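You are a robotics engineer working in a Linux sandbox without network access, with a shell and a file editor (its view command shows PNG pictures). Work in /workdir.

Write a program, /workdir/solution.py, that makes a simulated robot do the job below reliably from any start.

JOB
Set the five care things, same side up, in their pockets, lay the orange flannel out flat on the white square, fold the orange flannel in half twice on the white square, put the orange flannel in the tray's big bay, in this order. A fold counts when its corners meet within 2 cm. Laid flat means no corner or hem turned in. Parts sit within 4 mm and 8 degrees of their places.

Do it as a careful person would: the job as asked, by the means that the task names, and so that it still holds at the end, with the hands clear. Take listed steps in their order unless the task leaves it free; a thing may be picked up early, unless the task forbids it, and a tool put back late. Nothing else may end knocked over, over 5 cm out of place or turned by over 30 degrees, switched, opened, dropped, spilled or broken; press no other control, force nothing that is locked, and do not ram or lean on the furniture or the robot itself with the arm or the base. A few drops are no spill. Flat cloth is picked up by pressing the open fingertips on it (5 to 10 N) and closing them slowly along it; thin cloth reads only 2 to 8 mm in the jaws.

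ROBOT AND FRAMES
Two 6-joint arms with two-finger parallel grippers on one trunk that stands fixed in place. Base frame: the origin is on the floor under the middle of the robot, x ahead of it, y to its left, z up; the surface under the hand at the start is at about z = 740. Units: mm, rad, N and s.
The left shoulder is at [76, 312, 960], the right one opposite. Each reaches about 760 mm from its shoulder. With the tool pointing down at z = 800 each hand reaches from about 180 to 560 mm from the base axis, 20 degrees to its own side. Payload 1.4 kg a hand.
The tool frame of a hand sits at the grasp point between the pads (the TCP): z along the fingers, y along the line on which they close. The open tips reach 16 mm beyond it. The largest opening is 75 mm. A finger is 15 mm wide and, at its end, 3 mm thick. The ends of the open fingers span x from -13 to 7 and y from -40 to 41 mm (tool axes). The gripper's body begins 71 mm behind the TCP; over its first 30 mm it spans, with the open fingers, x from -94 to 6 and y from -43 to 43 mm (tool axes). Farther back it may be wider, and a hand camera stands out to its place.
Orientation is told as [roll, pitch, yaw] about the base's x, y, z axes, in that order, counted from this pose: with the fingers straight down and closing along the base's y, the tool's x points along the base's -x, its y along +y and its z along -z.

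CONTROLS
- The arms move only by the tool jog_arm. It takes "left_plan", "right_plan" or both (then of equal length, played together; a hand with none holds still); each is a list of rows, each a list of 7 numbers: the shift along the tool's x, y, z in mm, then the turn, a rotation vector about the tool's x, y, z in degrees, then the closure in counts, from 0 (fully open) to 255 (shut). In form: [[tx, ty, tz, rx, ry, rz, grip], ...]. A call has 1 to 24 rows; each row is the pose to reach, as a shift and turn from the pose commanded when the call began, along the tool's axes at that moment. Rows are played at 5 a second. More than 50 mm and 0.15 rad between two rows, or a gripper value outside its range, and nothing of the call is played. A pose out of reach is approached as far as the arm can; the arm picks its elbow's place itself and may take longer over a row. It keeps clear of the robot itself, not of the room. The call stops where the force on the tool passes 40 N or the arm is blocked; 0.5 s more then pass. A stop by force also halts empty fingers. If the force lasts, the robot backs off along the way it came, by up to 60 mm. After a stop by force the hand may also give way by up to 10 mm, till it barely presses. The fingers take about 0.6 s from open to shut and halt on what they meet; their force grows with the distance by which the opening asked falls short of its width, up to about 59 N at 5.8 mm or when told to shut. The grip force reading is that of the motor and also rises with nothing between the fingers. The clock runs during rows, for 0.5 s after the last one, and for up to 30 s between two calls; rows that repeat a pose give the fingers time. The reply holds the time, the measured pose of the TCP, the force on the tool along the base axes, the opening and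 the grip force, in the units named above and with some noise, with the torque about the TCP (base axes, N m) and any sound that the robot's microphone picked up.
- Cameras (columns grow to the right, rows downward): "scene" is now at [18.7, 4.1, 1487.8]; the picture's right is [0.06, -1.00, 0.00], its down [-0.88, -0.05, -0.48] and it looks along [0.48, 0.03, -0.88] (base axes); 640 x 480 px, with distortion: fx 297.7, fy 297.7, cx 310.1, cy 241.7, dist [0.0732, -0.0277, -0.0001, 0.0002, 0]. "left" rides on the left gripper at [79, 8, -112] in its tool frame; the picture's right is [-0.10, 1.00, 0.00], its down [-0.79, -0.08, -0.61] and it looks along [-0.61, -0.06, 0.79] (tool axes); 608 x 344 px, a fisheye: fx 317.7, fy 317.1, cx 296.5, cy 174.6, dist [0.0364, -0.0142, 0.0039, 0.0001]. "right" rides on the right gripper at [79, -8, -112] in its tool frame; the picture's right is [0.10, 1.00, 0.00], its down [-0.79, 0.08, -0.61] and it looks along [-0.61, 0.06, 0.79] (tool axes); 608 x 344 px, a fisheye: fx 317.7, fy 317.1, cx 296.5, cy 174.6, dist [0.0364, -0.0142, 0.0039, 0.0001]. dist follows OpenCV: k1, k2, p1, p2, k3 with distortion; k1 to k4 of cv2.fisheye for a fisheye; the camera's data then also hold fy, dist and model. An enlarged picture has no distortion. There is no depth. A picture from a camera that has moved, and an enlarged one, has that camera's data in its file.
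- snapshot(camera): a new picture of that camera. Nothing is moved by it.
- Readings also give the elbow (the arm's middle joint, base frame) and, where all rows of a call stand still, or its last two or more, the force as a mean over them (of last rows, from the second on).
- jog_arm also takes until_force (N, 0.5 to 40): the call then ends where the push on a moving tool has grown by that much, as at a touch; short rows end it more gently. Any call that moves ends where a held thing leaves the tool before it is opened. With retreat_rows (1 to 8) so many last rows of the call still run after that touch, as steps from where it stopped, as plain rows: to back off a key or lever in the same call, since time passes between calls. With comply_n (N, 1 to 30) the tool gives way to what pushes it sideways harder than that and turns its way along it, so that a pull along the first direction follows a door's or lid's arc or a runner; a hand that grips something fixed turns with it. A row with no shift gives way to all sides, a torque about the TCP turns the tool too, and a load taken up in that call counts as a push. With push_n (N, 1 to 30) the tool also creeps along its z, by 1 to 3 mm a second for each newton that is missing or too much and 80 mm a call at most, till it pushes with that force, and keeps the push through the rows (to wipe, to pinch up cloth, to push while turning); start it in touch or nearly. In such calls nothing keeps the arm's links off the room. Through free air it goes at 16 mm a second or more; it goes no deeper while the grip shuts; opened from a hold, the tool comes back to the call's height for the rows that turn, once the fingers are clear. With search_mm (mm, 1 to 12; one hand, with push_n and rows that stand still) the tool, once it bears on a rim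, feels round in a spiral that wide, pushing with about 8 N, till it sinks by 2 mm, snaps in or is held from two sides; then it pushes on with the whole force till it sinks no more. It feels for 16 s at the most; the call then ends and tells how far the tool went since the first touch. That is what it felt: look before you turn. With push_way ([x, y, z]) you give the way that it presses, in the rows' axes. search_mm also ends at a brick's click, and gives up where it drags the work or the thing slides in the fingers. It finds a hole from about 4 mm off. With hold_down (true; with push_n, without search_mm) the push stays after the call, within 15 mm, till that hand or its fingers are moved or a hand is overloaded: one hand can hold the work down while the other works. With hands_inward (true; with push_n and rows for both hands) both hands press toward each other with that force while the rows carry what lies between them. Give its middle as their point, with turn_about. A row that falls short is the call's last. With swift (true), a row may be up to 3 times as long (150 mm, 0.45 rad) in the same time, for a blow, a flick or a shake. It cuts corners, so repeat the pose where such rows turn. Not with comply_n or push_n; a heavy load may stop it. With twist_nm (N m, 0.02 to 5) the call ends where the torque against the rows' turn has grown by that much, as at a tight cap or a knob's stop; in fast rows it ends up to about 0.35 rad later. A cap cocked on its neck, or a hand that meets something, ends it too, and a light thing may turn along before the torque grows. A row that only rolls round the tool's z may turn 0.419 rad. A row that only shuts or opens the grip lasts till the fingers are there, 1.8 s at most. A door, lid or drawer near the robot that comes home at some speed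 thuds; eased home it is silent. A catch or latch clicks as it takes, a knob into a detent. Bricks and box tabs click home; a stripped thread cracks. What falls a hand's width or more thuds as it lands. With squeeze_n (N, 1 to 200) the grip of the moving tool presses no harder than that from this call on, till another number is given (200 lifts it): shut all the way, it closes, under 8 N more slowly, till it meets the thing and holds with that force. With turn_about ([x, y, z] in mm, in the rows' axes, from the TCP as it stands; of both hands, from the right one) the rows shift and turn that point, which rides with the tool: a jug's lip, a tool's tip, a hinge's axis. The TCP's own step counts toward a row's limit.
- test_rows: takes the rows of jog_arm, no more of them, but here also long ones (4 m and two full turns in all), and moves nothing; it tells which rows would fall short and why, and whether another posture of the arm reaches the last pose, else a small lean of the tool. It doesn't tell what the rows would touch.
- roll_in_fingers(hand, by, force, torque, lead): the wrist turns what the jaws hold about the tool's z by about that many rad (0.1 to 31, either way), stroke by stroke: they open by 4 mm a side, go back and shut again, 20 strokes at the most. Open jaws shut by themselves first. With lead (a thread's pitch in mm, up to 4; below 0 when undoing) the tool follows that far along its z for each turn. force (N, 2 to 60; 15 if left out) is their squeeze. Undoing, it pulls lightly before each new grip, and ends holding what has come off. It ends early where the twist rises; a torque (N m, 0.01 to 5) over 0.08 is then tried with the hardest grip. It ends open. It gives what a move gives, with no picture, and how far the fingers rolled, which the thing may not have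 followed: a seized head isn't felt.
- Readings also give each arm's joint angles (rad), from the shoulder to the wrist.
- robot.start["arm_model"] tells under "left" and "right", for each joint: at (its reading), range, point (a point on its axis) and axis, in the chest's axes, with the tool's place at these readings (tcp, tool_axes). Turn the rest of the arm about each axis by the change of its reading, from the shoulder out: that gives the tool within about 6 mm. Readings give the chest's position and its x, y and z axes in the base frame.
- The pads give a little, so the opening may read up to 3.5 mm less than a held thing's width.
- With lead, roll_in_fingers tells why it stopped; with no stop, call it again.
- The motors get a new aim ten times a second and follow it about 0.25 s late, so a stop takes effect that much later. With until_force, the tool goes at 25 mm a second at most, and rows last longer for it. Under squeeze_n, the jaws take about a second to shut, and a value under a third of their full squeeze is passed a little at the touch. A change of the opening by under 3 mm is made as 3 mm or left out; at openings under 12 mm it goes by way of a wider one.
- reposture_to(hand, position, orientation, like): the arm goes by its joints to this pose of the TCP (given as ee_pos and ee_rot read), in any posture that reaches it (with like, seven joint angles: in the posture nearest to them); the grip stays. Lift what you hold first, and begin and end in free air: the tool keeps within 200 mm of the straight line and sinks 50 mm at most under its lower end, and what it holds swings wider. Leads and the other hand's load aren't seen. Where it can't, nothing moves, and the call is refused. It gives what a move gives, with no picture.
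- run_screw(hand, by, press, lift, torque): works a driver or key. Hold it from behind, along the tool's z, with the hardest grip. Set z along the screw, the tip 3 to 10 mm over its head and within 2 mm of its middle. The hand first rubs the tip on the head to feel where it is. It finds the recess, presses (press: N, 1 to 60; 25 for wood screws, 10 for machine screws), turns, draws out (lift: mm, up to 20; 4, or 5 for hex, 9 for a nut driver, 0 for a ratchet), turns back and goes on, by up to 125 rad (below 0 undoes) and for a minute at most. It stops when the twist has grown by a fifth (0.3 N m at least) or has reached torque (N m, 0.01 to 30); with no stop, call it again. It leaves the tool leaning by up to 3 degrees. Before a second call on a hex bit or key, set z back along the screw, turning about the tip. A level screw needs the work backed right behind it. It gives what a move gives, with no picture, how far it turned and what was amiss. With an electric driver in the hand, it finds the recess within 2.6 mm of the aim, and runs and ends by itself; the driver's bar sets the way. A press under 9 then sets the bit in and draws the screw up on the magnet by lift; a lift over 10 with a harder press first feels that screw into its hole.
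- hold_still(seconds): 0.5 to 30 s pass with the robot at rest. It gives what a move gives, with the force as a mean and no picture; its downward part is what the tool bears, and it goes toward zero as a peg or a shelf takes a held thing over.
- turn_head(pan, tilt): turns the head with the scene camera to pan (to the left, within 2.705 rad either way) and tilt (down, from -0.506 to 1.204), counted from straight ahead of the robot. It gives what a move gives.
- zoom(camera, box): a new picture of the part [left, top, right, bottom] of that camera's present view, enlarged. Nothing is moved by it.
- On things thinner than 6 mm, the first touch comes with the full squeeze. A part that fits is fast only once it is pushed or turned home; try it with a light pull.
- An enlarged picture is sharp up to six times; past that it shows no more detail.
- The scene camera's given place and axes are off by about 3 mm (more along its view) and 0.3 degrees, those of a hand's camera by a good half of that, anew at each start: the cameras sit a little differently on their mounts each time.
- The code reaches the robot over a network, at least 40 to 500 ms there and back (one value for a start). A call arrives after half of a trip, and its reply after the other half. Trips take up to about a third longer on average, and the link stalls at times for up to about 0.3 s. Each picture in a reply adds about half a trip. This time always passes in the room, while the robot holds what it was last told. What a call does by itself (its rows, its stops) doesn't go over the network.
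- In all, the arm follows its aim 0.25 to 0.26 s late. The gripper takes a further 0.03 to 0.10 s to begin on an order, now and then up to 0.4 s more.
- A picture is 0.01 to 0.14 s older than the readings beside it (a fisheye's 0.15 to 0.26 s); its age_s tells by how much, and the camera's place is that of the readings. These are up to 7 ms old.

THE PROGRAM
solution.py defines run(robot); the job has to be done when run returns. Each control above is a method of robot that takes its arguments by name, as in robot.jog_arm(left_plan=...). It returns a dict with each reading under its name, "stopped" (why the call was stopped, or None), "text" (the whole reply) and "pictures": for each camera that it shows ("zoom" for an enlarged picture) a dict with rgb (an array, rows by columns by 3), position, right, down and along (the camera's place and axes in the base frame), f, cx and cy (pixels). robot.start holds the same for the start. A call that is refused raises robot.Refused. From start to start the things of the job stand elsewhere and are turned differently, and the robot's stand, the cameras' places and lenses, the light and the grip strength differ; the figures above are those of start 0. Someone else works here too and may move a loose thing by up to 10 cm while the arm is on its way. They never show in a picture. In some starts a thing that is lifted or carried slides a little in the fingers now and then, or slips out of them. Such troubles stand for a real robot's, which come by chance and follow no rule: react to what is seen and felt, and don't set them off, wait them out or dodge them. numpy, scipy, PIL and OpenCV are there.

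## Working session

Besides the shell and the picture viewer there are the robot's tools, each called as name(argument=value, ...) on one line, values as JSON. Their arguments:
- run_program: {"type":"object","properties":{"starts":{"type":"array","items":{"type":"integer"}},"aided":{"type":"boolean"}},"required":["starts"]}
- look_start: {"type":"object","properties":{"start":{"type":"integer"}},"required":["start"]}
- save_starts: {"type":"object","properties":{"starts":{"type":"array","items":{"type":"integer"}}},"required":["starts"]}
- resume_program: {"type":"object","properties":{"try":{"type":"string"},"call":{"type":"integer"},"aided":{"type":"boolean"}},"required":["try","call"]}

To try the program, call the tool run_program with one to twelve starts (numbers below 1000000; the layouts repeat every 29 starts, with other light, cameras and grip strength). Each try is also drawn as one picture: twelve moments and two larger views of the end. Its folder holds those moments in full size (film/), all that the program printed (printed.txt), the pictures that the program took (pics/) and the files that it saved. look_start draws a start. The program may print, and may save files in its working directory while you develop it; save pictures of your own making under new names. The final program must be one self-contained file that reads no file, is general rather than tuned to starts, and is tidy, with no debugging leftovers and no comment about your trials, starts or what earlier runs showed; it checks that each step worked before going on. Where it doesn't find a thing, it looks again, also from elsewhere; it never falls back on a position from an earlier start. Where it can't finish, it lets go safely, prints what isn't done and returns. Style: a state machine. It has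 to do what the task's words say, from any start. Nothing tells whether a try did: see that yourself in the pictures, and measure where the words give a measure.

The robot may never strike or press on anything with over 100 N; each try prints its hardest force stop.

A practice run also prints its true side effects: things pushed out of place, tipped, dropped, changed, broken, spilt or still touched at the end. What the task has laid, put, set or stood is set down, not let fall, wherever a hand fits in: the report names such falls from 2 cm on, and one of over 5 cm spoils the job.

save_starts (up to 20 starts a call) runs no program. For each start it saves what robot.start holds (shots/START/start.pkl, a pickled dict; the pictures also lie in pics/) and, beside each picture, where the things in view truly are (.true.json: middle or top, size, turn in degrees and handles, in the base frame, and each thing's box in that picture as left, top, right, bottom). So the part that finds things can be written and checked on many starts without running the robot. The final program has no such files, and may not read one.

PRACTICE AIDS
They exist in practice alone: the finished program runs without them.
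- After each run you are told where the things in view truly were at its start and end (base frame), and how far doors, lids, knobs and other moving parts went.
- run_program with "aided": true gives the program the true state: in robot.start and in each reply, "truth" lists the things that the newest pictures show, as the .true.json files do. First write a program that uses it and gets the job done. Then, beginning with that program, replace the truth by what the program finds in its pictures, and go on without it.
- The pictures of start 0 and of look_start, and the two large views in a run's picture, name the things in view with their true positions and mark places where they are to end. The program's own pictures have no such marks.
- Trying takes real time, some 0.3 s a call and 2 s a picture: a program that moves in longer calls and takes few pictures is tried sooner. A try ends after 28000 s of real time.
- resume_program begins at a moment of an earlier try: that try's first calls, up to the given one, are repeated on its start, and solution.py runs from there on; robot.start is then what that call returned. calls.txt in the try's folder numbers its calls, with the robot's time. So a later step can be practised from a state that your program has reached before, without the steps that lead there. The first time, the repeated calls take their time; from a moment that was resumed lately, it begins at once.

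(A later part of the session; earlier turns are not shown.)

```bash
cd /workdir; cat dev/logger.py
```

```text
import pickle, io
LOG=[]; NOTES=[]
_call=Link.call
def _logged(self,name,**k):
    r=_call(self,name,**k)
    rec={a:b for a,b in r.items() if a!='pictures'}
    if r.get('pictures'):
        rec['pictures']={c:{a:b for a,b in p.items() if a!='rgb'} for c,p in r['pictures'].items()}
    LOG.append((name,k,rec))
    return r
Link.call=_logged
def note(*a):
    NOTES.append(f'[{len(LOG)}] '+' '.join(str(np.round(x,2).tolist()) if isinstance(x,(np.ndarray,np.floating,float)) else str(x) for x in a))
def dump(robot,extra=None):
    open('notes.txt','w').write('\n'.join(NOTES)+'\n')
    pickle.dump(({a:b for a,b in robot.start.items() if a!='pictures'},LOG,extra),open('log.pkl','wb'))
def guarded(body):
    def run(robot):
        try: body(robot)
        except Exception:
            import traceback; note(traceback.format_exc()); print('EXC')
        finally: dump(robot)
    return run
def truth_of(r,name):
    return [t for t in r['truth'] if name in t['name']]
def quick_cal(link,arms,start):
    tr=truth_of(start,'tray')[0]; sq=truth_of(start,'square')[0]
    tray=flat_pose(*tr['centre'][:2],math.radians(tr['yaw'])); square=flat_pose(*sq['top'][:2],0)
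    for arm in arms:
        c=(square if arm.sign>0 else tray)[:3,3]
        for yaw,tilt,dist,hh in[(0,0,150,170),(-0.9,0.0,130,130),(0.9,0.1,130,130),(0.2,0.4,160,110),(-0.4,-0.15,60,190)]:
            yaw=yaw-arm.sign*0.4
            T=pose(tool_axes(yaw,tilt),c-rot_z(yaw)@[dist*0.6,0,0]+[0,0,hh])
            if arm.joints_for(T) is None: note('skip'); continue
            arm.move(T,rest=4); v=arm.picture()
            model=lambda t,cam:TAPE.moved(square)+tray_edges(tray,cam).moved(tray)
            x,info,share,n=fit_edges([(v,model,v.hidden)],lambda x,i:(np.eye(4),nudged(v.T,x,v.tool[:3,3])),np.zeros(6),lambda x:x/np.array([8,8,8,.06,.06,.06]),[16,12,8,6,4,3,2,1.5,1,1] if not arm.sightings else [6,4,3,2,1.5,1,1])
            arm.learn(v,nudged(v.T,x,v.tool[:3,3]),info)
            note(arm.side,x[:3],np.degrees(x[3:]),share,n)
        note('errors',np.degrees(arm.errors[:6]),arm.errors[6:12])
        arm.move(pose(tool_axes(0),[260,arm.sign*460,958]))
def scene_zoom(link,p,half):
    if not hasattr(link,'sv'): link.sv=View(link.call('snapshot',camera='scene')['pictures']['scene'])
    c=link.sv.project(np.array(p,float)); c=np.clip(c,[half,half*.75],[640-half,480-half*.75])
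    r=link.call('zoom',camera='scene',box=[int(c[0]-half),int(c[1]-half*.75),int(c[0]+half),int(c[1]+half*.75)])
    f=truth_of(r,'orange')
    if f: note('cloth',f[0]['own_corners'],f[0]['lies_open'],f[0]['top_z'],{k:v for k,v in f[0].items() if k not in('name','centre','corners','own_corners','lies_open','top_z','box')})
    return f[0] if f else None
def together(link,goals,step=30,rest=0,grips=None,**o):
    n=max(len(a.path(g,step)) for a,g in goals.items())
    plans={}
    for a,g in goals.items():
        k=max(1,math.ceil(n/len(g)))
        ps=[a.kin.forward(q) for q in a.path(g,step,k)]
        plans[a]=(ps+ps[-1:]*rest,None)
    return play(link,plans,**o)
def st(a,tag): note(tag,a.side,str(a.link.last['stopped'])[:60],'tool',a.tool[:3,3],'F',a.force,'open',a.opening,a.link.last[a.side+'_grasp_force'])
def park(*arms):
    for a in arms: a.move(pose(tool_axes(0),[260,a.sign*460,958]))
def save_cal(arms): note('CAL',repr({a.side:np.round(a.errors,5).tolist() for a in arms}))
def P(p,z): return np.array([p[0],p[1],TABLE+z])
def tip(a): return apply(a.tool,TIP)
class Lab:
    def __init__(s,robot):
        s.start={a:b for a,b in robot.start.items() if a!="pictures"}; s.robot=robot; s.link=link=Link(robot); s.L,s.R=Arm(link,'left'),Arm(link,'right')
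        quick_cal(link,[s.L,s.R],robot.start)
        s.sq=np.array(truth_of(robot.start,'square')[0]['top'],float)
        NOTES.clear()
    def look(s,at=None):
        f=scene_zoom(s.link,s.sq if at is None else at,85); return np.array(f['own_corners'])
    def drag(s,strokes,push=4,opening=8):
        tilt={a:a.least_tilt([P(p,0),P(q,0)],y) for a,(p,q,y) in strokes.items()}
        G=lambda a,k,z:tips_at(P(strokes[a][k],z),strokes[a][2],tilt[a])
        for a in strokes: a.grip=counts(opening)
        together(s.link,{a:[G(a,0,70)] for a in strokes},step=45)
        together(s.link,{a:[G(a,0,5)] for a in strokes},step=15,rest=2)
        play(s.link,{a:([a.aim]*6,None) for a in strokes},push_n=push)
        together(s.link,{a:[G(a,1,tip(a)[2]-TABLE)] for a in strokes},step=8,rest=3,push_n=push)
        for a in strokes: st(a,'drag')
        together(s.link,{a:[tips_at(tip(a)+[0,0,70],strokes[a][2],tilt[a])] for a in strokes},step=15)
    def flatten(s):
        C=s.look(); u=unit(C[3]-C[0]); w=np.cross(u,UP); L,R=s.L,s.R
        s.drag({L:(C[3]-18*u+18*w,s.sq+[-107,107,0],0),R:(C[0]+18*u+18*w,s.sq+[-107,-107,0],.4)})
        park(L,R)
    def pinch(s,spots,opening=30,push=7,rows=10):
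        for a in spots: a.grip=counts(opening)
        together(s.link,{a:[tips_at(P(p,60),y,t)] for a,(p,y,t) in spots.items()},step=45)
        together(s.link,{a:[tips_at(P(p,5),y,t)] for a,(p,y,t) in spots.items()},step=12,rest=2)
        play(s.link,{a:([a.aim]*8,None) for a in spots},push_n=push)
        for _ in range(4):
            n=max(2,int(rows*max(a.opening for a in spots)/opening))
            if not play(s.link,{a:([a.aim]*(n+3),list(np.linspace(counts(a.opening),255,n))+[255]*3) for a in spots},push_n=push): break
        for a in spots: st(a,'pinch')
    def snap(s,*arms):
        for a in arms: s.link.call('snapshot',camera=a.side)
import os,re
def start_no():
    m=re.search(r'start(\d+)',os.getcwd()); return int(m.group(1)) if m else -1
def flat2(b):
    L,R=b.L,b.R
    b.flatten(); C=b.look()
    m=C.mean(0); ins=lambda i,d:C[i]+unit(m-C[i])*d
    b.drag({L:(ins(2,45),ins(2,25),-0.6),R:(ins(0,45),ins(0,20),0.9)}); park(L,R); return b.look()
def fold(b,spec,opening,push=7,height=95,end_z=8,rel=30,back=None,show=True):
    """spec: arm -> (from, to, yaw0, yaw1)"""
    link=b.link
    t0={a:a.least_tilt([P(s[0],0),P(s[0],60)],s[2]) for a,s in spec.items()}
    t1={a:a.least_tilt([P(s[1],0),P(s[1],60)],s[3]) for a,s in spec.items()}
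    note('tilts',list(t0.values()),list(t1.values()))
    b.pinch({a:(s[0],s[2],t0[a]) for a,s in spec.items()},opening,push,14)
    def at(a,s):
        p,q,y0,y1=spec[a]; k=(1-math.cos(math.pi*s))/2
        return tips_at(P(p+(q-p)*k,end_z*s+height*math.sin(math.pi*s)),y0+(y1-y0)*k,t0[a]+(t1[a]-t0[a])*k)
    together(link,{a:[at(a,s) for s in np.linspace(.1,1,10)] for a in spec},step=14,rest=2)
    for a in spec: st(a,'over')
    if show: b.snap(*spec)
    b.look()
    play(link,{a:([a.aim]*6,list(np.linspace(255,counts(rel),4))+[counts(rel)]*2) for a in spec})
    together(link,{a:[tips_at(tip(a)+unit(s[1]-s[0])*(back or 0)+[0,0,70],s[3],t1[a])] for a,s in spec.items()},step=12)
    park(*spec); return b.look()

def carry(link,goals,**o):
    for _ in range(3):
        r=together(link,goals,**o)
        if not r: return
        note('STOP',r[:80]); return
def airfold(b,spec,start,way,opening,lift=150,length=125,push=7,tilt=0.0,extra=0,rel=30,show=True,endz=6):
    """spec: arm -> (point, yaw); start: shift of the hanging line at touch down"""
    link=b.link
    ends={a:p+start+way*(length+extra) for a,(p,y) in spec.items()}
    t={a:a.least_tilt([P(p,0),P(p,lift),P(p+start,lift),P(ends[a],0)],y,least=tilt) for a,(p,y) in spec.items()}
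    note('tilts',list(t.values()))
    b.pinch({a:(p,y,t[a]) for a,(p,y) in spec.items()},opening,push,16)
    G=lambda a,d,z:tips_at(P(spec[a][0]+d,z),spec[a][1],t[a])
    carry(link,{a:[G(a,0,lift)] for a in spec},step=14,rest=2)
    carry(link,{a:[G(a,start-way*15,lift)] for a in spec},step=10,rest=4)
    for a in spec: st(a,'hang')
    b.look()
    carry(link,{a:[G(a,start+way*(length+extra)*k,z) for k,z in((0,length),(.25,length*.8),(.5,length*.55),(.75,length*.28),(1,endz))] for a in spec},step=10,rest=2)
    if show: b.snap(list(spec)[0])
    play(link,{a:([a.aim]*6,list(np.linspace(255,counts(rel),4))+[counts(rel)]*2) for a in spec})
    together(link,{a:[G(a,start+way*(length+extra+10),60)] for a in spec},step=10)
    park(*spec); return b.look()
D=math.radians
def G(p,z,yaw,tilt=0,lean=0):
    Rm=tool_axes(yaw,tilt,lean); return pose(Rm,np.array([p[0],p[1],TABLE+z])-Rm@TIP)
def dirv(a): return np.array([math.cos(a),math.sin(a),0])
def checkpoint(b,name):
    pickle.dump(dict(n=len(LOG),last={k:v for k,v in b.link.last.items() if k!='pictures'},sq=b.sq,extra=getattr(b,'extra',None),arms=[{k:v for k,v in a.__dict__.items() if k not in('link','kin')} for a in (b.L,b.R)],start=b.start),open(f'ck_{name}.pkl','wb'))
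    note('checkpoint',name,len(LOG))
def resume(robot,path):
    c=pickle.load(open(path,'rb')); b=Lab.__new__(Lab); b.robot=robot; b.link=Link(robot); b.link.last=c['last']; b.sq=c['sq']; b.extra=c['extra']; b.start=c['start']
    arms=[]
    for d in c['arms']:
        a=Arm.__new__(Arm); a.__dict__.update(d); a.link=b.link; a.kin=Kinematics(b.start,a.side); arms.append(a)
    b.L,b.R=arms; return b
def least_lean(a,p,z,yaw,tilt,sign):
    for l in range(0,44,4):
        if a.comfortable(G(p,z,yaw,tilt,sign*D(l))): return sign*D(l)
    return sign*D(43)
def release(b,arms,rel=30):
    play(b.link,{a:([a.aim]*6,list(np.linspace(255,counts(rel),4))+[counts(rel)]*2) for a in arms})
def fold1(b,C,op=70,ins=15,phi=140,length=122,slack=0):
    L,R,link=b.L,b.R,b.link
    r,l=(C[0]+C[1])/2,(C[2]+C[3])/2; u=unit(l-r); a=math.atan2(u[1],u[0]); m=(r+l)/2; h=np.linalg.norm(l-r)/2-ins
    off={R:0,L:-math.pi}; sg={R:-1,L:1}
    t={k:k.least_tilt([P(m+sg[k]*h*u,z) for z in (0,150)],a+off[k],least=.25) for k in off}
    b.pinch({k:(m+sg[k]*h*u,a+off[k],t[k]) for k in off},op,7,16)
    def at(k,c,ang,z,tilt):
        p=c+sg[k]*(h-slack)*dirv(ang); return G(p,z,ang+off[k],tilt,least_lean(k,p,z,ang+off[k],tilt,-1) if k is R else 0)
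    carry(link,{k:[at(k,m,a,150,t[k])] for k in off},step=14,rest=1)
    phi=D(phi); w=dirv(phi-math.pi/2); top=b.sq+w*(length/2-10)
    carry(link,{k:[at(k,m+(top+w*15-m)*s,a+(phi-a)*s,150,t[k]+(.1-t[k])*s) for s in np.linspace(.2,1,5)] for k in off},step=14,rest=4)
    b.look()
    carry(link,{k:[at(k,top-w*length*s,phi,z,.1) for s,z in((0,length),(.25,length*.8),(.5,length*.55),(.75,length*.28),(1,6))] for k in off},step=10,rest=2)
    release(b,off)
    together(link,{k:[at(k,top-w*(length+10),phi,60,.1)] for k in off},step=10)
    park(L,R); C=b.look(); note('gaps1',C[1]-C[0],C[2]-C[3]); return C
def fold2(b,C,op=70,ins=15,way=1,tl=-25,tr=40,length=122,endz=10):
    L,R,link=b.L,b.R,b.link
    r,l=(C[0]+C[1])/2,(C[2]+C[3])/2; u=unit(l-r); w=np.cross(u,UP); a=math.atan2(w[1],w[0]); m=(r+l)/2
    spot={L:m-w*ins,R:m-w*(122-ins)}; t={L:D(tl),R:D(tr)}
    b.pinch({k:(spot[k],a,t[k]) for k in spot},op,8,16); b.snap(L)
    at=lambda k,d,z:G(spot[k]+u*way*d,z,a,t[k])
    carry(link,{k:[at(k,0,155)] for k in spot},step=14,rest=1)
    s0=-length/2
    carry(link,{k:[at(k,s0-15,155)] for k in spot},step=12,rest=4); b.look()
    carry(link,{k:[at(k,s0+length*s,z) for s,z in((0,length),(.25,length*.8),(.5,length*.55),(.75,length*.28),(1,endz))] for k in spot},step=10,rest=2)
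    release(b,spot,35)
    together(link,{k:[at(k,s0+length+15,60)] for k in spot},step=10)
    park(L,R); C=b.look(); note('gaps2',C-C.mean(0)); b.extra=(u*way,w); return C
def downway(a): return (a.aim[:3,:3].T@-UP).round(3).tolist()
def lowered(T,d): return pose(T[:3,:3],T[:3,3]-UP*d)
def pinch2(s,spots,opening=30,push=7,rows=10,mode='pos'):
    link=s.link
    for a in spots: a.grip=counts(opening)
    together(link,{a:[G(p,60,y,t)] for a,(p,y,t) in spots.items()},step=45)
    together(link,{a:[G(p,14,y,t)] for a,(p,y,t) in spots.items()},step=10,rest=3)
    for a,(p,y,t) in spots.items(): note('hover',tip(a)-P(p,0))
    low={a:pose(a.aim[:3,:3],a.aim[:3,3]+(P(p,0)-tip(a))*[.7,.7,0]) for a,(p,y,t) in spots.items()}
    for i in range(14):
        F={a:a.force[2] for a in spots}
        if all(f>push-1.5 for f in F.values()): break
        low={a:lowered(low[a],0 if F[a]>push-1.5 else 1.0 if F[a]>3 else 2.0 if tip(a)[2]<TABLE+8 else 3.5) for a in spots}
        play(link,{a:([low[a]]*3,None) for a in spots})
    for a,(p,y,t) in spots.items(): note('pressed',i,tip(a)-P(p,0),a.force)
    if mode=='seq':
        for a in spots:
            for _ in range(3):
                n=max(2,int(rows*a.opening/opening))
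                if not a.play([a.aim]*(n+2),list(np.linspace(counts(a.opening),255,n))+[255]*2,push_n=push,push_way=downway(a)): break
    if mode=='pos':
        for _ in range(3):
            n=max(2,int(rows*max(a.opening for a in spots)/opening))
            if not play(link,{a:([low[a]]*(n+2),list(np.linspace(counts(a.opening),255,n))+[255]*2) for a in spots}): break
    for a,(p,y,t) in spots.items(): note('pinched',tip(a)-P(p,0),a.force,a.opening)
Lab.pinch=pinch2
def transfer(b,mid,off,a0,op=55,lift=170,run=150):
    R,link=b.R,b.link
    u,w=b.extra
    bay=np.array([609,-220,745.]); tray_yaw=D(153)
    p=mid+off
    t0=R.least_tilt([P(p,0)],a0) or 0; note('tilt',t0)
    b.pinch({R:(p,a0,t0)},op,7,16); b.snap(R)
    way=unit(off)
    def at(p,z,a):
        for l in (0,.15,.3,.45,.6,.7):
            for sg in (1,-1):
                if R.comfortable(G(p,z,a,t0,l*sg)): return G(p,z,a,t0,l*sg)
        return G(p,z,a,t0)
    carry(link,{R:[at(p+way*k,z,a0) for k,z in((0,30),(-15,80),(-40,lift))]},step=12,rest=2); b.look(); b.snap(b.L)
    turn=wrap(tray_yaw-math.atan2(u[1],u[0])+D(-10),math.pi/2)-D(-10)
    if way@u<.9: turn=turn
    a1=a0+turn; note('turn',math.degrees(turn))
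    q=bay+rot_z(turn)@off; way=rot_z(turn)@way; length=2*np.linalg.norm(off)+15
    carry(link,{R:[at(q-way*run,lift,a1)]},step=20,rest=4); b.look(bay)
    carry(link,{R:[at(q-way*run*(1-s),14+length*z,a1) for s,z in((0,1),(.22,.9),(.44,.74),(.66,.5),(.85,.22),(1,0))]},step=10,rest=2); b.look(bay)
    R.play([R.aim]*8,list(np.linspace(255,counts(op),6))+[counts(op)]*2)
    R.move(at(q,90,a1),step=12); park(R); C=b.look(bay); note('gaps3',C-C.mean(0)); return C

ARC=((0,1),(.22,.92),(.44,.77),(.66,.53),(.85,.26),(1,0))
def near_ok(a,p,z,yaw,tilt,lo,hi,leans=(0,)):
    c=[(abs(t-tilt)+abs(l),t,l) for t in np.append(np.arange(lo,hi+.01,.07),tilt) for l in leans]
    for _,t,l in sorted(c):
        if a.comfortable(G(p,z,yaw,t,l),.5): return G(p,z,yaw,t,l)
    note('no pose',a.side,p,z); return G(p,z,yaw,tilt)
def fold2(b,C,op=55,ins=15,tl=-15,tr=42,length=122,endz=10,run=160,shift=80):
    L,R,link=b.L,b.R,b.link
    r,l=(C[0]+C[1])/2,(C[2]+C[3])/2; u=unit((l-r)*[1,1,0]); w=np.cross(u,UP); a=math.atan2(w[1],w[0]); m=(r+l)/2
    spot={L:m-w*ins,R:m-w*(118-ins)}; t={L:D(tl),R:D(tr)}
    b.pinch({k:(spot[k],a,t[k]) for k in spot},op,8,16)
    rng={L:(-.5,.0),R:(.6,.8)}
    at=lambda k,d,z:near_ok(k,spot[k]+d,z,a,t[k],*rng[k],leans=(0,.2,-.2,.4,-.4))
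    carry(link,{k:[at(k,0,z) for z in (50,100,150)] for k in spot},step=14,rest=1)
    end=b.sq-w*shift-u*58-(spot[L]+spot[R])/2; end[2]=0
    carry(link,{k:[at(k,end+u*(run+15),150)] for k in spot},step=14,rest=4); b.look()
    carry(link,{k:[at(k,end+u*run*(1-s),endz+z*(length-endz)) for s,z in ARC] for k in spot},step=10,rest=2)
    release(b,spot,35)
    together(link,{k:[at(k,end-u*15,60)] for k in spot},step=10)
    park(L,R); C=b.look(); note('gaps2',C-C.mean(0)); b.extra=(-u,w); return C
def edge_grip(a,p,inward,yaw,tilt,op,ins,lean,F=7,rows=12,follow=1.0):
    """p on the edge; inner finger stands ins inside."""
    y=tool_axes(yaw,tilt)[:,1]; s=np.sign(y@inward)
    c=p+inward*(ins-op/2)
    a.grip=counts(op); a.move(G(c,50,yaw,tilt,s*lean)); a.move(G(c,12,yaw,tilt,s*lean),step=10,rest=3)
    T=pose(a.aim[:3,:3],a.aim[:3,3]+(P(c,0)-tip(a))*[.8,.8,0])
    o=dict(push_n=F,push_way=downway(a))
    ks=np.linspace(0,1,rows)
    poses=[T]*7+[pose(T[:3,:3],T[:3,3]+inward*k*(op-5)/2*follow) for k in ks]; grips=[counts(op)]*7+[counts(op*(1-k)) for k in ks]
    r=a.play(poses+poses[-1:]*3,grips+[255]*3,**o)
    if r: a.play([a.aim]*6,list(np.linspace(counts(a.opening),255,4))+[255]*2,**o)
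    return c+inward*(op-5)/2*follow,s*lean
def transfer2(b,edge,u,w,op=50,ins=32,lift=150,run=150,lean_end=0,F=3):
    R,link=b.R,b.link
    bay=np.array([609,-220,745.]); tray_yaw=D(153)
    a0=math.atan2(w[1],w[0]); t0=R.least_tilt([P(edge,0)],a0) or 0; note('tilt',t0)
    p,le=edge_grip(R,edge,-u,a0,t0,op,ins,D(4),F=F); note('open',R.opening); b.snap(R); b.look()
    carry(link,{R:[near_ok(R,p-u*k,z,a0,t0,0,.8) for k,z in((0,30),(20,80),(60,lift))]},step=12,rest=2); b.look(); b.snap(b.L)
    turn=wrap(tray_yaw-math.atan2(u[1],u[0])+D(45),math.pi/2)-D(45)
    if turn>0: turn-=math.pi/2
    a1=a0+turn; note('turn',math.degrees(turn)); way=rot_z(turn)@u
    q=bay+way*55
    at=lambda p,z:near_ok(R,p,z,a1,t0,0,.8,(0,.2,-.2))
    carry(link,{R:[at(q-way*run,lift+10)]},step=20,rest=4); b.look(bay)
    carry(link,{R:[at(q-way*run*(1-s),12+115*z) for s,z in ARC]},step=10,rest=2); b.look(bay)
    R.play([R.aim]*8,list(np.linspace(255,counts(30),6))+[counts(30)]*2)
    R.move(at(q,90),step=12); park(R); C=b.look(bay); note('gaps3',C-C.mean(0)); return C
def outline(v,z=741.):
    m=(features(v)[...,0]>0.17).astype(np.uint8)
    hid=getattr(v,'hidden',None)
    if hid is not None: m[hid>0]=0
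    cs=cv2.findContours(m,cv2.RETR_EXTERNAL,cv2.CHAIN_APPROX_NONE)[0]
    c=np.vstack([c[:,0] for c in cs if len(c)>80]).astype(float)
    keep=v.inside(c,3)
    if hid is not None: keep&=sample(cv2.dilate(hid,np.ones((7,7),np.uint8)),c)==0
    return v.on_plane(c[keep],z)
def edge_near(v,p,out,half=38,z=741.):
    Q=outline(v,z)-p; t=np.cross(out,UP); s,d=Q@t,Q@out
    k=(np.abs(s)<half)&(np.abs(d)<30)
    c=np.polyfit(s[k],d[k],1); note('edge',c,int(k.sum()),np.std(d[k]-np.polyval(c,s[k])))
    return p+out*c[1], unit(out-t*c[0])
def fold1(b,C,op=55,ins=15,phi=142,length=122,stretch=5,run=160,proud=10,shift=22):
    L,R,link=b.L,b.R,b.link
    r,l=(C[0]+C[1])/2,(C[2]+C[3])/2; u=unit((l-r)*[1,1,0]); a=math.atan2(u[1],u[0]); m=(r+l)/2+np.cross(u,UP)*proud/2; h=np.linalg.norm(l-r)/2-ins
    off={R:0,L:-math.pi}; sg={R:-1,L:1}
    t={k:k.least_tilt([P(m+sg[k]*h*u,z) for z in (0,150)],a+off[k],least=.25) for k in off}
    b.pinch({k:(m+sg[k]*h*u,a+off[k],t[k]) for k in off},op,7,16)
    def at(k,c,ang,z,tilt):
        p=c+sg[k]*(h+stretch/2)*dirv(ang); return G(p,z,ang+off[k],tilt,least_lean(k,p,z,ang+off[k],tilt,-1) if k is R else 0)
    carry(link,{k:[at(k,m,a,150,t[k])] for k in off},step=14,rest=1)
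    phi=D(phi); w=dirv(phi-math.pi/2); end=b.sq-w*(length/2+shift-4); top=end+w*run
    carry(link,{k:[at(k,m+(top-m)*s,a+(phi-a)*s,150,t[k]+(.1-t[k])*s) for s in np.linspace(.2,1,5)] for k in off},step=14,rest=4)
    b.look()
    carry(link,{k:[at(k,top-w*run*s,phi,6+(length+3-6)*z,.1) for s,z in ARC] for k in off},step=10,rest=2)
    release(b,off)
    together(link,{k:[at(k,end-w*10,phi,60,.1)] for k in off},step=10)
    park(L,R); C=b.look(); u=dirv(phi); note('gaps1 u,w',np.array([[d@u,d@w] for d in (C[1]-C[0],C[2]-C[3])])); return C
def gaps(tag,C,way):
    d=C-C.mean(0); note(tag,'max',round(max(np.linalg.norm(a-b) for a in C for b in C)),'way,lat',np.stack([d@way,d@np.cross(UP,way)],1).round().astype(int).tolist())
def fold2(b,C,op=55,flip=False,into=2,tr=45,length=122,endz=10,run=160,shift=60,rins=8,stretch=2):
    L,R,link=b.L,b.R,b.link
    r,l=(C[0]+C[1])/2,(C[2]+C[3])/2; u=unit((l-r)*[1,1,0]); w=np.cross(u,UP); a=math.atan2(w[1],w[0]); m=P((r+l)/2,1)
    L.grip=counts(75); L.move(near_ok(L,m-u*60,110,math.atan2(-u[1],-u[0]),0,0,.5),rest=4); v=L.picture()
    hem,out=edge_near(v,m,w); fe,_=edge_near(v,m-w*122,-w,z=746)
    note('hem-top',(hem-P((C[1]+C[2])/2,1))@w,'hem-low',(hem-P((C[0]+C[3])/2,1))@w,'width',(hem-fe)@w)
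    spot={L:hem-w*into,R:fe+w*rins}; t={L:D(8 if flip else -8),R:D(tr)}; yaw={L:a-math.pi*flip,R:a}
    b.pinch({k:(spot[k],yaw[k],t[k]) for k in spot},op,7,16); b.snap(L)
    rng={L:(0,.2) if flip else (-.3,-.1),R:(.7,.8)}
    spot={L:P(tip(L),0)+w*stretch,R:P(tip(R),0)}
    at=lambda k,d,z:near_ok(k,spot[k]+d,z,yaw[k],t[k],*rng[k],leans=(0,.2,-.2,.4,-.4))
    carry(link,{k:[at(k,0,z) for z in (50,100,150)] for k in spot},step=14,rest=1)
    end=b.sq-w*shift-u*58-(spot[L]+spot[R])/2; end[2]=0
    carry(link,{k:[at(k,end+u*(run+10),150)] for k in spot},step=14,rest=4); b.look(); note('held',L.opening,R.opening)
    carry(link,{k:[at(k,end+u*run*(1-s),endz+z*(length-endz)) for s,z in ARC] for k in spot},step=10,rest=2)
    release(b,spot,35)
    together(link,{k:[at(k,end-u*15,60)] for k in spot},step=10)
    park(L,R); C=b.look(); gaps('gaps2',C,-u); b.extra=(-u,w); return C
def pinch1(a,p,yaw,t,op=55,F=7,rows=16):
    a.grip=counts(op); a.move(G(p,50,yaw,t)); a.move(G(p,12,yaw,t),step=10,rest=3)
    T=pose(a.aim[:3,:3],a.aim[:3,3]+(P(p,0)-tip(a))*[.8,.8,0]); o=dict(push_n=F,push_way=downway(a))
    r=a.play([T]*(rows+8),[counts(op)]*6+list(np.linspace(counts(op),255,rows))+[255]*2,**o)
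    if r: note('stop',a.opening); a.play([a.aim]*6,list(np.linspace(counts(a.opening),255,4))+[255]*2,**o)
    note('pinched',tip(a)-P(p,0),a.force,a.opening)
def fold2s(b,C,op=55,into=4,length=135,endz=8,run=190,shift=50,tl=8,F=7,way=-1,watch=False):
    L,R,link=b.L,b.R,b.link
    r,l=(C[0]+C[1])/2,(C[2]+C[3])/2; u=unit((l-r)*[1,1,0]); w=np.cross(u,UP); a=math.atan2(w[1],w[0])-math.pi; m=P((r+l)/2,1)
    L.grip=counts(75); L.move(near_ok(L,m-u*60,110,math.atan2(-u[1],-u[0]),0,0,.5),rest=4); v=L.picture()
    hem,out=edge_near(v,m,w)
    if watch: R.move(G(m-w*200-u*90,40,math.atan2(w[1],w[0])+.45,.8))
    pinch1(L,hem-w*into,a,D(tl),op,F); b.snap(L)
    p=P(tip(L),0); u=-u*way
    at=lambda d,z:near_ok(L,p+d,z,a,D(tl),0,.5,leans=(0,.2,-.2,.4,-.4))
    for z in (60,120,185):
        L.move(at(0,z),step=14,rest=2)
        if watch: b.snap(R); b.look()
    if watch: park(R)
    end=b.sq-w*(shift-60)-u*58-p; end[2]=0
    L.move(at(end+u*(run+10),185),step=14,rest=4); b.look()
    L.move(*[at(end+u*run*(1-s),endz+z*(length-endz)) for s,z in ARC],step=10,rest=2)
    release(b,[L],35)
    L.move(at(end-u*15,60),step=10)
    park(L); C=b.look(); gaps('gaps2',C,-u); b.extra=(-u,w); return C
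```

```bash
cd /workdir; cat src/c_edges.py src/d_shapes.py; cat dev/e10.py dev/e11.py dev/show.py dev/multi.py; ls runs | tail -40 | tr '\n' ' '
```

```text
class Edges:
    """Sample points along a thing's edges. Across each edge, the feature named by `kind` falls
    toward the side that `out` points to."""

    def __init__(self, points=None, tangents=None, out=None, kind=None):
        self.points = np.zeros((0, 3)) if points is None else np.asarray(points, float)
        shape = self.points.shape
        self.tangents = np.zeros(shape) if tangents is None else np.broadcast_to(tangents, shape)
        self.out = np.zeros(shape) if out is None else np.broadcast_to(out, shape)
        self.kind = np.broadcast_to(0 if kind is None else kind, shape[:1])

    def __add__(self, other):
        return Edges(*[np.concatenate([getattr(self, k), getattr(other, k)])
                       for k in ("points", "tangents", "out", "kind")])

    def __getitem__(self, keep):
        return Edges(self.points[keep], self.tangents[keep], self.out[keep], self.kind[keep])

    def __len__(self):
        return len(self.points)

    def moved(self, T):
        R = T[:3, :3].T
        return Edges(apply(T, self.points), self.tangents @ R, self.out @ R, self.kind)

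    def flipped(self):
        return Edges(self.points, self.tangents, -self.out, self.kind)


WARM, BRIGHT, ANY = 0, 1, 2


def circle_edges(x, y, z, radius, kind, step=3.0):
    a = np.linspace(0, 2 * math.pi, max(12, int(2 * math.pi * radius / step)), endpoint=False)
    out = np.stack([np.cos(a), np.sin(a), 0 * a], 1)
    return Edges(out * radius + [x, y, z], np.cross(UP, out), out, kind)


def line_edges(a, b, out, kind, step=3.0):
    a, b = np.asarray(a, float), np.asarray(b, float)
    n = max(2, int(np.linalg.norm(b - a) / step))
    return Edges(a + (b - a) * ((np.arange(n) + 0.5) / n)[:, None], unit(b - a), out, kind)


def box_edges(x, y, z, length, width, kind, trim=2.0, step=3.0):
    edges = Edges()
    a, b = length / 2, width / 2
    for s in (-1, 1):
        edges += line_edges([x + s * a, y - b + trim, z], [x + s * a, y + b - trim, z], [s, 0, 0], kind, step)
        edges += line_edges([x - a + trim, y + s * b, z], [x + a - trim, y + s * b, z], [0, s, 0], kind, step)
    return edges


def features(view):
    """Warmth (red against blue) and log brightness of a picture."""
    if not hasattr(view, "layers"):
        rgb = cv2.GaussianBlur(view.rgb.astype(np.float32), (0, 0), 0.6) + 6.0
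        warm = (rgb[..., 0] - rgb[..., 2]) / (rgb[..., 0] + rgb[..., 2])
        view.layers = np.dstack([warm, np.log(rgb.mean(2))])
    return view.layers


def sample(image, pixels, border=cv2.BORDER_REPLICATE):
    flat = np.ascontiguousarray(pixels, np.float32).reshape(-1, 2)
    spare = -len(flat) % 1000
    flat = np.vstack([flat, np.zeros((spare, 2), np.float32)]).reshape(-1, 1000, 2)
    values = cv2.remap(image, flat, None, cv2.INTER_LINEAR, borderMode=border)
    values = values.reshape(-1, *image.shape[2:])
    return values[:len(values) - spare].reshape(*pixels.shape[:-1], *image.shape[2:])


def match_edges(view, edges, reach, hidden=None, T=None):
    """Where each sample's edge lies in the picture, within about `reach` pixels:
    the samples in sight, their target pixels, their normals and their weights (0 to 1)."""
    px = view.project(edges.points, T)
    along = view.project(edges.points + 0.5 * edges.tangents, T) - px
    along /= np.maximum(np.linalg.norm(along, axis=1, keepdims=True), 1e-9)
    normal = along[:, ::-1] * [1, -1]
    side = ((view.project(edges.points + 0.5 * edges.out, T) - px) * normal).sum(1)
    normal *= np.where(side < 0, -1, 1)[:, None]
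    keep = view.inside(px, 4)
    if hidden is not None and keep.any():
        keep &= sample(hidden, px) == 0
    if not keep.any():
        return edges[keep], px[keep], normal[keep], np.zeros(0)
    edges, px, along, normal = edges[keep], px[keep], along[keep], normal[keep]
    step = max(0.5, reach / 8)
    offsets = np.arange(-24, 25) * step if reach > 2 else np.arange(-14, 15) * step
    line = px[:, None] + normal[:, None] * offsets[None, :, None]
    profile = sum(sample(features(view), line + along[:, None] * t) for t in (-1.6, 0, 1.6)) / 3
    fall = -ndimage.gaussian_filter1d(profile, 1.3, axis=1, order=1, mode="nearest") * 4
    strength = np.where((edges.kind == WARM)[:, None], fall[..., 0] / 0.10, fall[..., 1] / 0.10)
    strength = np.where((edges.kind == ANY)[:, None], np.hypot(fall[..., 0] / 0.10, fall[..., 1] / 0.15), strength)
    strength = np.maximum(strength, 0)
    left, middle, right = strength[:, :-2], strength[:, 1:-1], strength[:, 2:]
    peak = (middle > left) & (middle >= right)
    if hidden is not None:
        peak &= sample(hidden, line[:, 1:-1]) == 0
    peak &= view.inside(line[:, 1:-1], 2)
    where = offsets[1:-1] + step * 0.5 * (left - right) / np.minimum(left - 2 * middle + right, -1e-6) * peak
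    vote = peak * middle ** 2 / (1 + middle ** 2) * np.exp(-0.5 * (where / reach) ** 2)
    best = (vote * (1 + np.minimum(middle, 4))).argmax(1)
    rows = np.arange(len(best))
    return edges, px + normal * where[rows, best][:, None], normal, vote[rows, best]


def fit_edges(views, place, x, prior, reaches, noise=1.0):
    """Fit the numbers x so that edges lie on their pictures.

    views: (view, function of the thing's pose and the camera's pose giving its edges, mask or None).
    place(x, i): the thing's pose and the camera's pose for view i.
    prior(x): residuals that hold x near what was expected.
    Gives x, its information matrix, the share of samples matched and their number."""
    x = np.array(x, float)
    info, share, count = np.zeros((len(x), len(x))), 0.0, 0
    for reach in reaches:
        found = []
        for i, (view, model, hidden) in enumerate(views):
            thing, camera = place(x, i)
            edges, target, normal, weight = match_edges(view, model(thing, camera).moved(thing), reach, hidden, camera)
            found.append((apply(inverse(thing), edges.points), target, normal, weight))

        def misfit(y):
            parts = []
            for i, (points, target, normal, _) in enumerate(found):
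                thing, camera = place(y, i)
                parts.append(((views[i][0].project(apply(thing, points), camera) - target) * normal).sum(1))
            return np.concatenate(parts)

        weight = np.concatenate([f[3] for f in found])
        count = len(weight)
        if count == 0:
            return x, info, 0.0, 0
        r, p = misfit(x), prior(x)
        steps = np.eye(len(x)) * 1e-4
        J = np.stack([(misfit(x + s) - r) / 1e-4 for s in steps], 1)
        P = np.stack([(prior(x + s) - p) / 1e-4 for s in steps], 1)
        scale = max(0.5 * reach, 0.5)
        change = np.zeros(len(x))
        for _ in range(4):
            w = weight / (1 + ((r + J @ change) / scale) ** 2) / max(noise, scale) ** 2
            info = J.T @ (J * w[:, None])
            change = -np.linalg.solve(info + P.T @ P + 1e-9 * np.eye(len(x)), J.T @ (w * r) + P.T @ p)
        x = x + change
        share = float(np.mean((np.abs(r + J @ change) < max(1.2, reach)) & (weight > 0.2)))
    return x, info, share, count


def nudged(T, x, about=None):
    """The pose T shifted by x[:3] and turned by x[3:] about a point (its own origin if none)."""
    about = T[:3, 3] if about is None else about
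    R = rot(x[3:6])
    return pose(R @ T[:3, :3], about + R @ (T[:3, 3] - about) + x[:3])
TRAY_SIZE, TRAY_TOP, POCKET_DEPTH = (332.0, 220.0), 22.0, 12.5
BAY = (-66.0, 0.0, 184.0, 204.0)
ROUND_POCKETS = [(66.0, 69.0, 28.2), (66.0, 0.0, 22.8), (66.0, -69.0, 28.2)]
BOX_POCKETS = [(133.0, 69.4, 37.0, 53.0), (133.0, -37.4, 39.0, 115.0)]
SQUARE_OUTER, SQUARE_INNER = 330.0, 316.0
FINGER = np.array([[6.5, 0, 16], [6.5, 3, 16], [-2, 0, 16], [-2, 3, 16], [-14, 0, 0], [-14, 5, 0],
                   [6.5, 0, -68], [6.5, 28, -68], [-62, 0, -68], [-62, 28, -68]], float)
PALM = np.array([[x, y, z] for x in (-94, 13) for y in (-66, 0, 66) for z in (-66, -100)], float)


def tray_rims():
    rims = Edges()
    for x, y, radius in ROUND_POCKETS:
        rims += circle_edges(x, y, TRAY_TOP, radius, BRIGHT)
    for x, y, length, width in BOX_POCKETS + [BAY]:
        rims += box_edges(x, y, TRAY_TOP, length, width, BRIGHT)
    return rims.flipped()


TRAY_RIMS = tray_rims()
TAPE = (box_edges(0, 0, 0, SQUARE_OUTER, SQUARE_OUTER, BRIGHT, step=6)
        + box_edges(0, 0, 0, SQUARE_INNER, SQUARE_INNER, BRIGHT, step=6).flipped())


def tray_edges(tray, camera):
    eye = apply(inverse(tray), camera[:3, 3])
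    outline = box_edges(0, 0, TRAY_TOP, *TRAY_SIZE, WARM, trim=9)
    outline.points[((eye - outline.points) * outline.out).sum(1) > 0, 2] = 0
    return TRAY_RIMS + outline


def flat_pose(x, y, yaw, z=TABLE):
    return pose(rot_z(yaw), [x, y, z])


def yaw_of(T):
    return math.atan2(T[1, 0], T[0, 0])


def cover(mask, view, points, grow=0, T=None):
    """Mark in the mask what the hull of these points hides."""
    T = view.T if T is None else T
    if (((points - T[:3, 3]) @ T[:3, 2]) < 5).any():
        return mask
    hull = cv2.convexHull(np.clip(view.project(points, T), -5000, 5000).round().astype(np.int32))
    cv2.fillConvexPoly(mask, hull, 255)
    if grow:
        cv2.polylines(mask, [hull], True, 255, 2 * grow)
    return mask


def gripper_mask(view, opening):
    """What the hand's own fingers and palm hide in its camera's picture."""
    mask = np.zeros(view.rgb.shape[:2], np.uint8)
    for s in (-1, 1):
        cover(mask, view, (FINGER + [0, opening / 2, 0]) * [1, s, 1], 5, view.mount)
    return cover(mask, view, PALM, 6, view.mount)
@guarded
def run(robot):
    b=Lab(robot); L,R,link=b.L,b.R,b.link
    C=flat2(b); NOTES[:]=NOTES[-1:]; checkpoint(b,'flat')
    k=start_no()//29
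    C=fold1(b,C); checkpoint(b,'f1')
    C=fold2(b,C,flip=k%2,into=[2,2,4,4][k]); checkpoint(b,'f2')
@guarded
def run(robot):
    b=resume(robot,'/workdir/runs/025_start87/ck_f1.pkl'); L,R,link=b.L,b.R,b.link
    fold2s(b,b.look(),watch=True,length=150); checkpoint(b,'f2')
import sys,glob,cv2,numpy as np
run=sys.argv[1]
if run=='last': run=sorted(glob.glob('/workdir/runs/*/'))[-1]
else: run=glob.glob(f'/workdir/runs/{run}*/')[0]
pat=sys.argv[2]; sl=eval('np.s_['+(sys.argv[3] if len(sys.argv)>3 else ':')+']'); n=int(sys.argv[4]) if len(sys.argv)>4 else 2
fs=sorted([f for p in pat.split(',') for f in glob.glob(run+f'pics/*{p}.png')],key=lambda f:int(f.split('/')[-1].split('_')[0]))[sl]
W=min(640,1320//n); ims=[]
H=max(int(cv2.imread(f).shape[0]*W/cv2.imread(f).shape[1]) for f in fs)
for f in fs:
    im=cv2.imread(f); k=min(W/im.shape[1],H/im.shape[0]); im=cv2.resize(im,None,fx=k,fy=k,interpolation=cv2.INTER_AREA)[:H,:W]
    im=np.clip(255*(im/255.)**0.8,0,255).astype(np.uint8)
    o=np.zeros((H,W,3),np.uint8); o[:im.shape[0],:im.shape[1]]=im
    cv2.putText(o,f.split('/')[-1][:-4],(4,16),0,.5,(0,255,255),1); ims.append(o)
while len(ims)%n: ims.append(ims[0]*0)
cv2.imwrite('/workdir/v/o.png',np.vstack([np.hstack(ims[i:i+n]) for i in range(0,len(ims),n)]))
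import sys,glob,cv2,numpy as np
runs=sorted(glob.glob('/workdir/runs/*/'),key=lambda r:(int(r.split('/')[-2].split('_')[0]),int(r.split('start')[-1].strip('/').split('_')[0])))
num=sys.argv[1] if sys.argv[1]!='last' else runs[-1].split('/')[-2].split('_')[0]
runs=[r for r in runs if r.split('/')[-2].split('_')[0] in num.split(',')]
pat=sys.argv[2]; sl=eval('np.s_['+sys.argv[3]+']'); rows=[]
for run in runs:
    fs=sorted([f for p in pat.split(',') for f in glob.glob(run+f'pics/*{p}.png')],key=lambda f:int(f.split('/')[-1].split('_')[0]))
    fs=fs[sl] if isinstance(sl,slice) else [fs[i] for i in sl]
    n=len(fs); W=min(440,1400//n); H=W*3//4; ims=[]
    for f in fs:
        im=cv2.imread(f); k=max(W/im.shape[1],H/im.shape[0]); im=cv2.resize(im,None,fx=k*1.002,fy=k*1.002,interpolation=cv2.INTER_AREA); o=(im.shape[1]-W)//2; im=im[:H,o:o+W]
        im=np.clip(255*(im/255.)**0.8,0,255).astype(np.uint8)
        cv2.putText(im,run.split('/')[-2].split('_')[1]+' '+f.split('/')[-1][:-4],(4,16),0,.45,(0,255,255),1); ims.append(im)
    rows.append(np.hstack(ims))
    if len(sys.argv)>4:
        print('==',run); print(''.join(open(run+'notes.txt').readlines()[-int(sys.argv[4]):]),end='')
w=max(r.shape[1] for r in rows)
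cv2.imwrite('/workdir/v/o.png',np.vstack([np.pad(r,((0,0),(0,w-r.shape[1]),(0,0))) for r in rows]))
003_start22 004_start0 005_start0 005_start13 005_start23 006_start0 007_start0 008_start0 009_start0 010_start0 011_start0 012_start29 013_start0 013_start29 013_start58 013_start87 014_start0 014_start29 014_start58 015_start0 015_start29 015_start58 015_start87 016_start87 017_start87 018_start87 019_start87 020_start0 020_start29 020_start58 020_start87 021_start87 022_start87 023_start87 024_start87 025_start0 025_start29 025_start58 025_start87 026_start87 
```

View /workdir/start0/pics/000_scene.png

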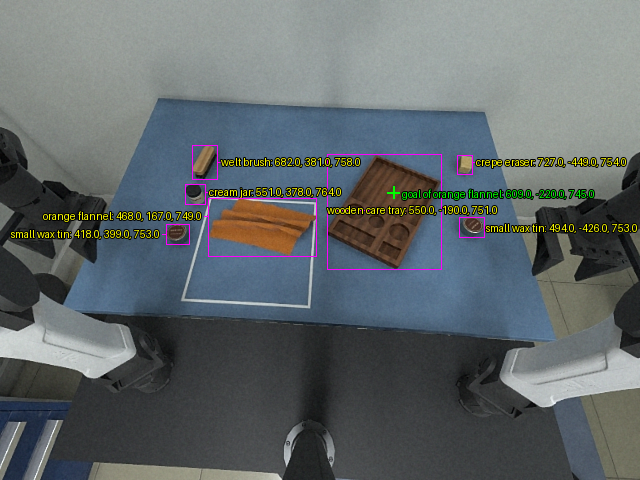

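```bash
cd /workdir; for r in 008 009 010 011 012; do echo == $r; grep -E "cloth|gaps|pinch" runs/${r}_*/notes.txt | cut -c1-170 | tail -7; done; cat dev/e4.py | head -30; python3 dev/show.py 026 zoom,left,right 0:12 4
```

```text
== 008
[22] cloth [[376.0, 80.0, 741.0], [512.0, 12.0, 743.0], [565.0, 255.0, 741.0], [421.0, 317.0, 741.0]] 0.57 772.0 {}
== 009
[22] cloth [[376.0, 80.0, 741.0], [512.0, 12.0, 743.0], [565.0, 255.0, 741.0], [421.0, 317.0, 741.0]] 0.57 772.0 {}
[27] cloth [[376.0, 80.0, 741.0], [512.0, 13.0, 743.0], [565.0, 255.0, 741.0], [427.0, 321.0, 741.0]] 0.57 772.0 {}
[29] cloth [[290.0, 67.0, 741.0], [529.0, 49.0, 742.0], [521.0, 306.0, 741.0], [290.0, 310.0, 741.0]] 0.93 755.0 {}
[33] cloth [[284.0, 61.0, 741.0], [534.0, 51.0, 741.0], [519.0, 307.0, 741.0], [279.0, 307.0, 742.0]] 0.95 753.0 {}
== 010
[30] cloth [[283.0, 61.0, 741.0], [531.0, 44.0, 742.0], [524.0, 301.0, 741.0], [296.0, 308.0, 743.0]] 0.94 754.0 {}
[38] cloth [[284.0, 61.0, 741.0], [540.0, 55.0, 742.0], [541.0, 313.0, 741.0], [287.0, 311.0, 745.0]] 1.0 748.0 {}
[46] cloth [[305.0, 59.0, 741.0], [558.0, 52.0, 741.0], [541.0, 306.0, 741.0], [292.0, 305.0, 742.0]] 0.97 748.0 {}
[50] pinch left None tool [299.63, 290.35, 758.04] F [1.08, -0.1, 7.84] open 0.0 45.5
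[50] pinch right None tool [316.91, 76.56, 759.5] F [-0.14, -0.12, 7.97] open 0.0 45.2
[56] cloth [[304.0, 52.0, 741.0], [556.0, 53.0, 741.0], [541.0, 306.0, 741.0], [292.0, 307.0, 742.0]] 0.98 748.0 {}
[60] cloth [[304.0, 52.0, 741.0], [556.0, 53.0, 741.0], [541.0, 306.0, 741.0], [292.0, 307.0, 742.0]] 0.98 748.0 {}
== 011
[85] cloth [[244.0, 73.0, 741.0], [492.0, 48.0, 741.0], [487.0, 303.0, 741.0], [251.0, 212.0, 744.0]] 0.83 778.0 {}
[89] pinch left None tool [285.62, 139.36, 757.95] F [-0.88, -0.84, 8.01] open 2.2 58.7
[92] cloth [[277.0, 73.0, 768.0], [462.0, 43.0, 741.0], [486.0, 295.0, 741.0], [251.0, 212.0, 744.0]] 0.72 798.0 {}
[96] cloth [[237.0, 75.0, 741.0], [462.0, 42.0, 741.0], [487.0, 295.0, 741.0], [250.0, 213.0, 743.0]] 0.76 781.0 {}
[100] pinch left None tool [273.75, 137.99, 758.04] F [-1.04, -0.49, 8.02] open 2.2 58.9
[103] cloth [[258.0, 73.0, 764.0], [443.0, 38.0, 741.0], [482.0, 291.0, 741.0], [249.0, 216.0, 743.0]] 0.72 802.0 {}
[107] cloth [[225.0, 74.0, 741.0], [444.0, 38.0, 741.0], [482.0, 292.0, 741.0], [249.0, 216.0, 743.0]] 0.76 784.0 {}
== 012
@guarded
def run(robot):
    link=Link(robot); L,R=Arm(link,'left'),Arm(link,'right')
    quick_cal(link,[L,R],robot.start)
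    a=L
    def st(tag): note(tag,link.last['stopped'],'tool',a.tool[:3,3],'aim-read',a.aim[:3,3]-a.read()[:3,3],'lag',(a.aim_joints()-a.joints)*1000,'F',a.force,'open',a.opening)
    G=lambda z,x=300,y=200:pose(tool_axes(0),[x,y,z])
    a.move(G(790),rest=4); st('above'); a.set_opening(40); st('open')
    for uf in(4,8):
        a.move(G(745),step=4,until_force=uf); st('touch'); note(link.last['text'].split('time_s')[0])
        link.call('hold_still',seconds=0.5); st('still')
        a.move(G(790),step=8,rest=4); st('up')
    a.move(G(762),step=8,rest=4); st('near')
    a.play([a.aim]*8,push_n=7); st('push'); note(link.last['text'].split('time_s')[0])
    link.call('hold_still',seconds=0.5); st('still')
    a.move(G(790),step=8,rest=4); st('up')
    link.call('reposture_to',hand='left',position=[300,200,800],orientation=[0,0,0]); a.aim=pose(TOOL_DOWN,[300,200,800]); st('repost')
    link.call('hold_still',seconds=0.5); st('still')
    rng=np.random.default_rng(0)
    for i in range(6):
        goal=G(800,rng.uniform(280,480),rng.uniform(150,300))
        a.move(goal@pose(np.eye(3),[0,0,-30])); a.move(goal,step=8,rest=4); st('go'); note('   err',a.tool[:3,3]-goal[:3,3])
        qg=a.joints_for(goal)
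        for k in range(3):
            e=qg-a.joints; qa=a.aim_joints()
            q=np.where(np.abs(e)>0.001,qg+np.sign(e)*a.FRICTION*0.8,qa)
            a.play([a.kin.forward(q)]*5); note('   err',a.tool[:3,3]-goal[:3,3],'e',(qg-a.joints)*1000,'lag',(a.aim_joints()-a.joints)*1000)
```

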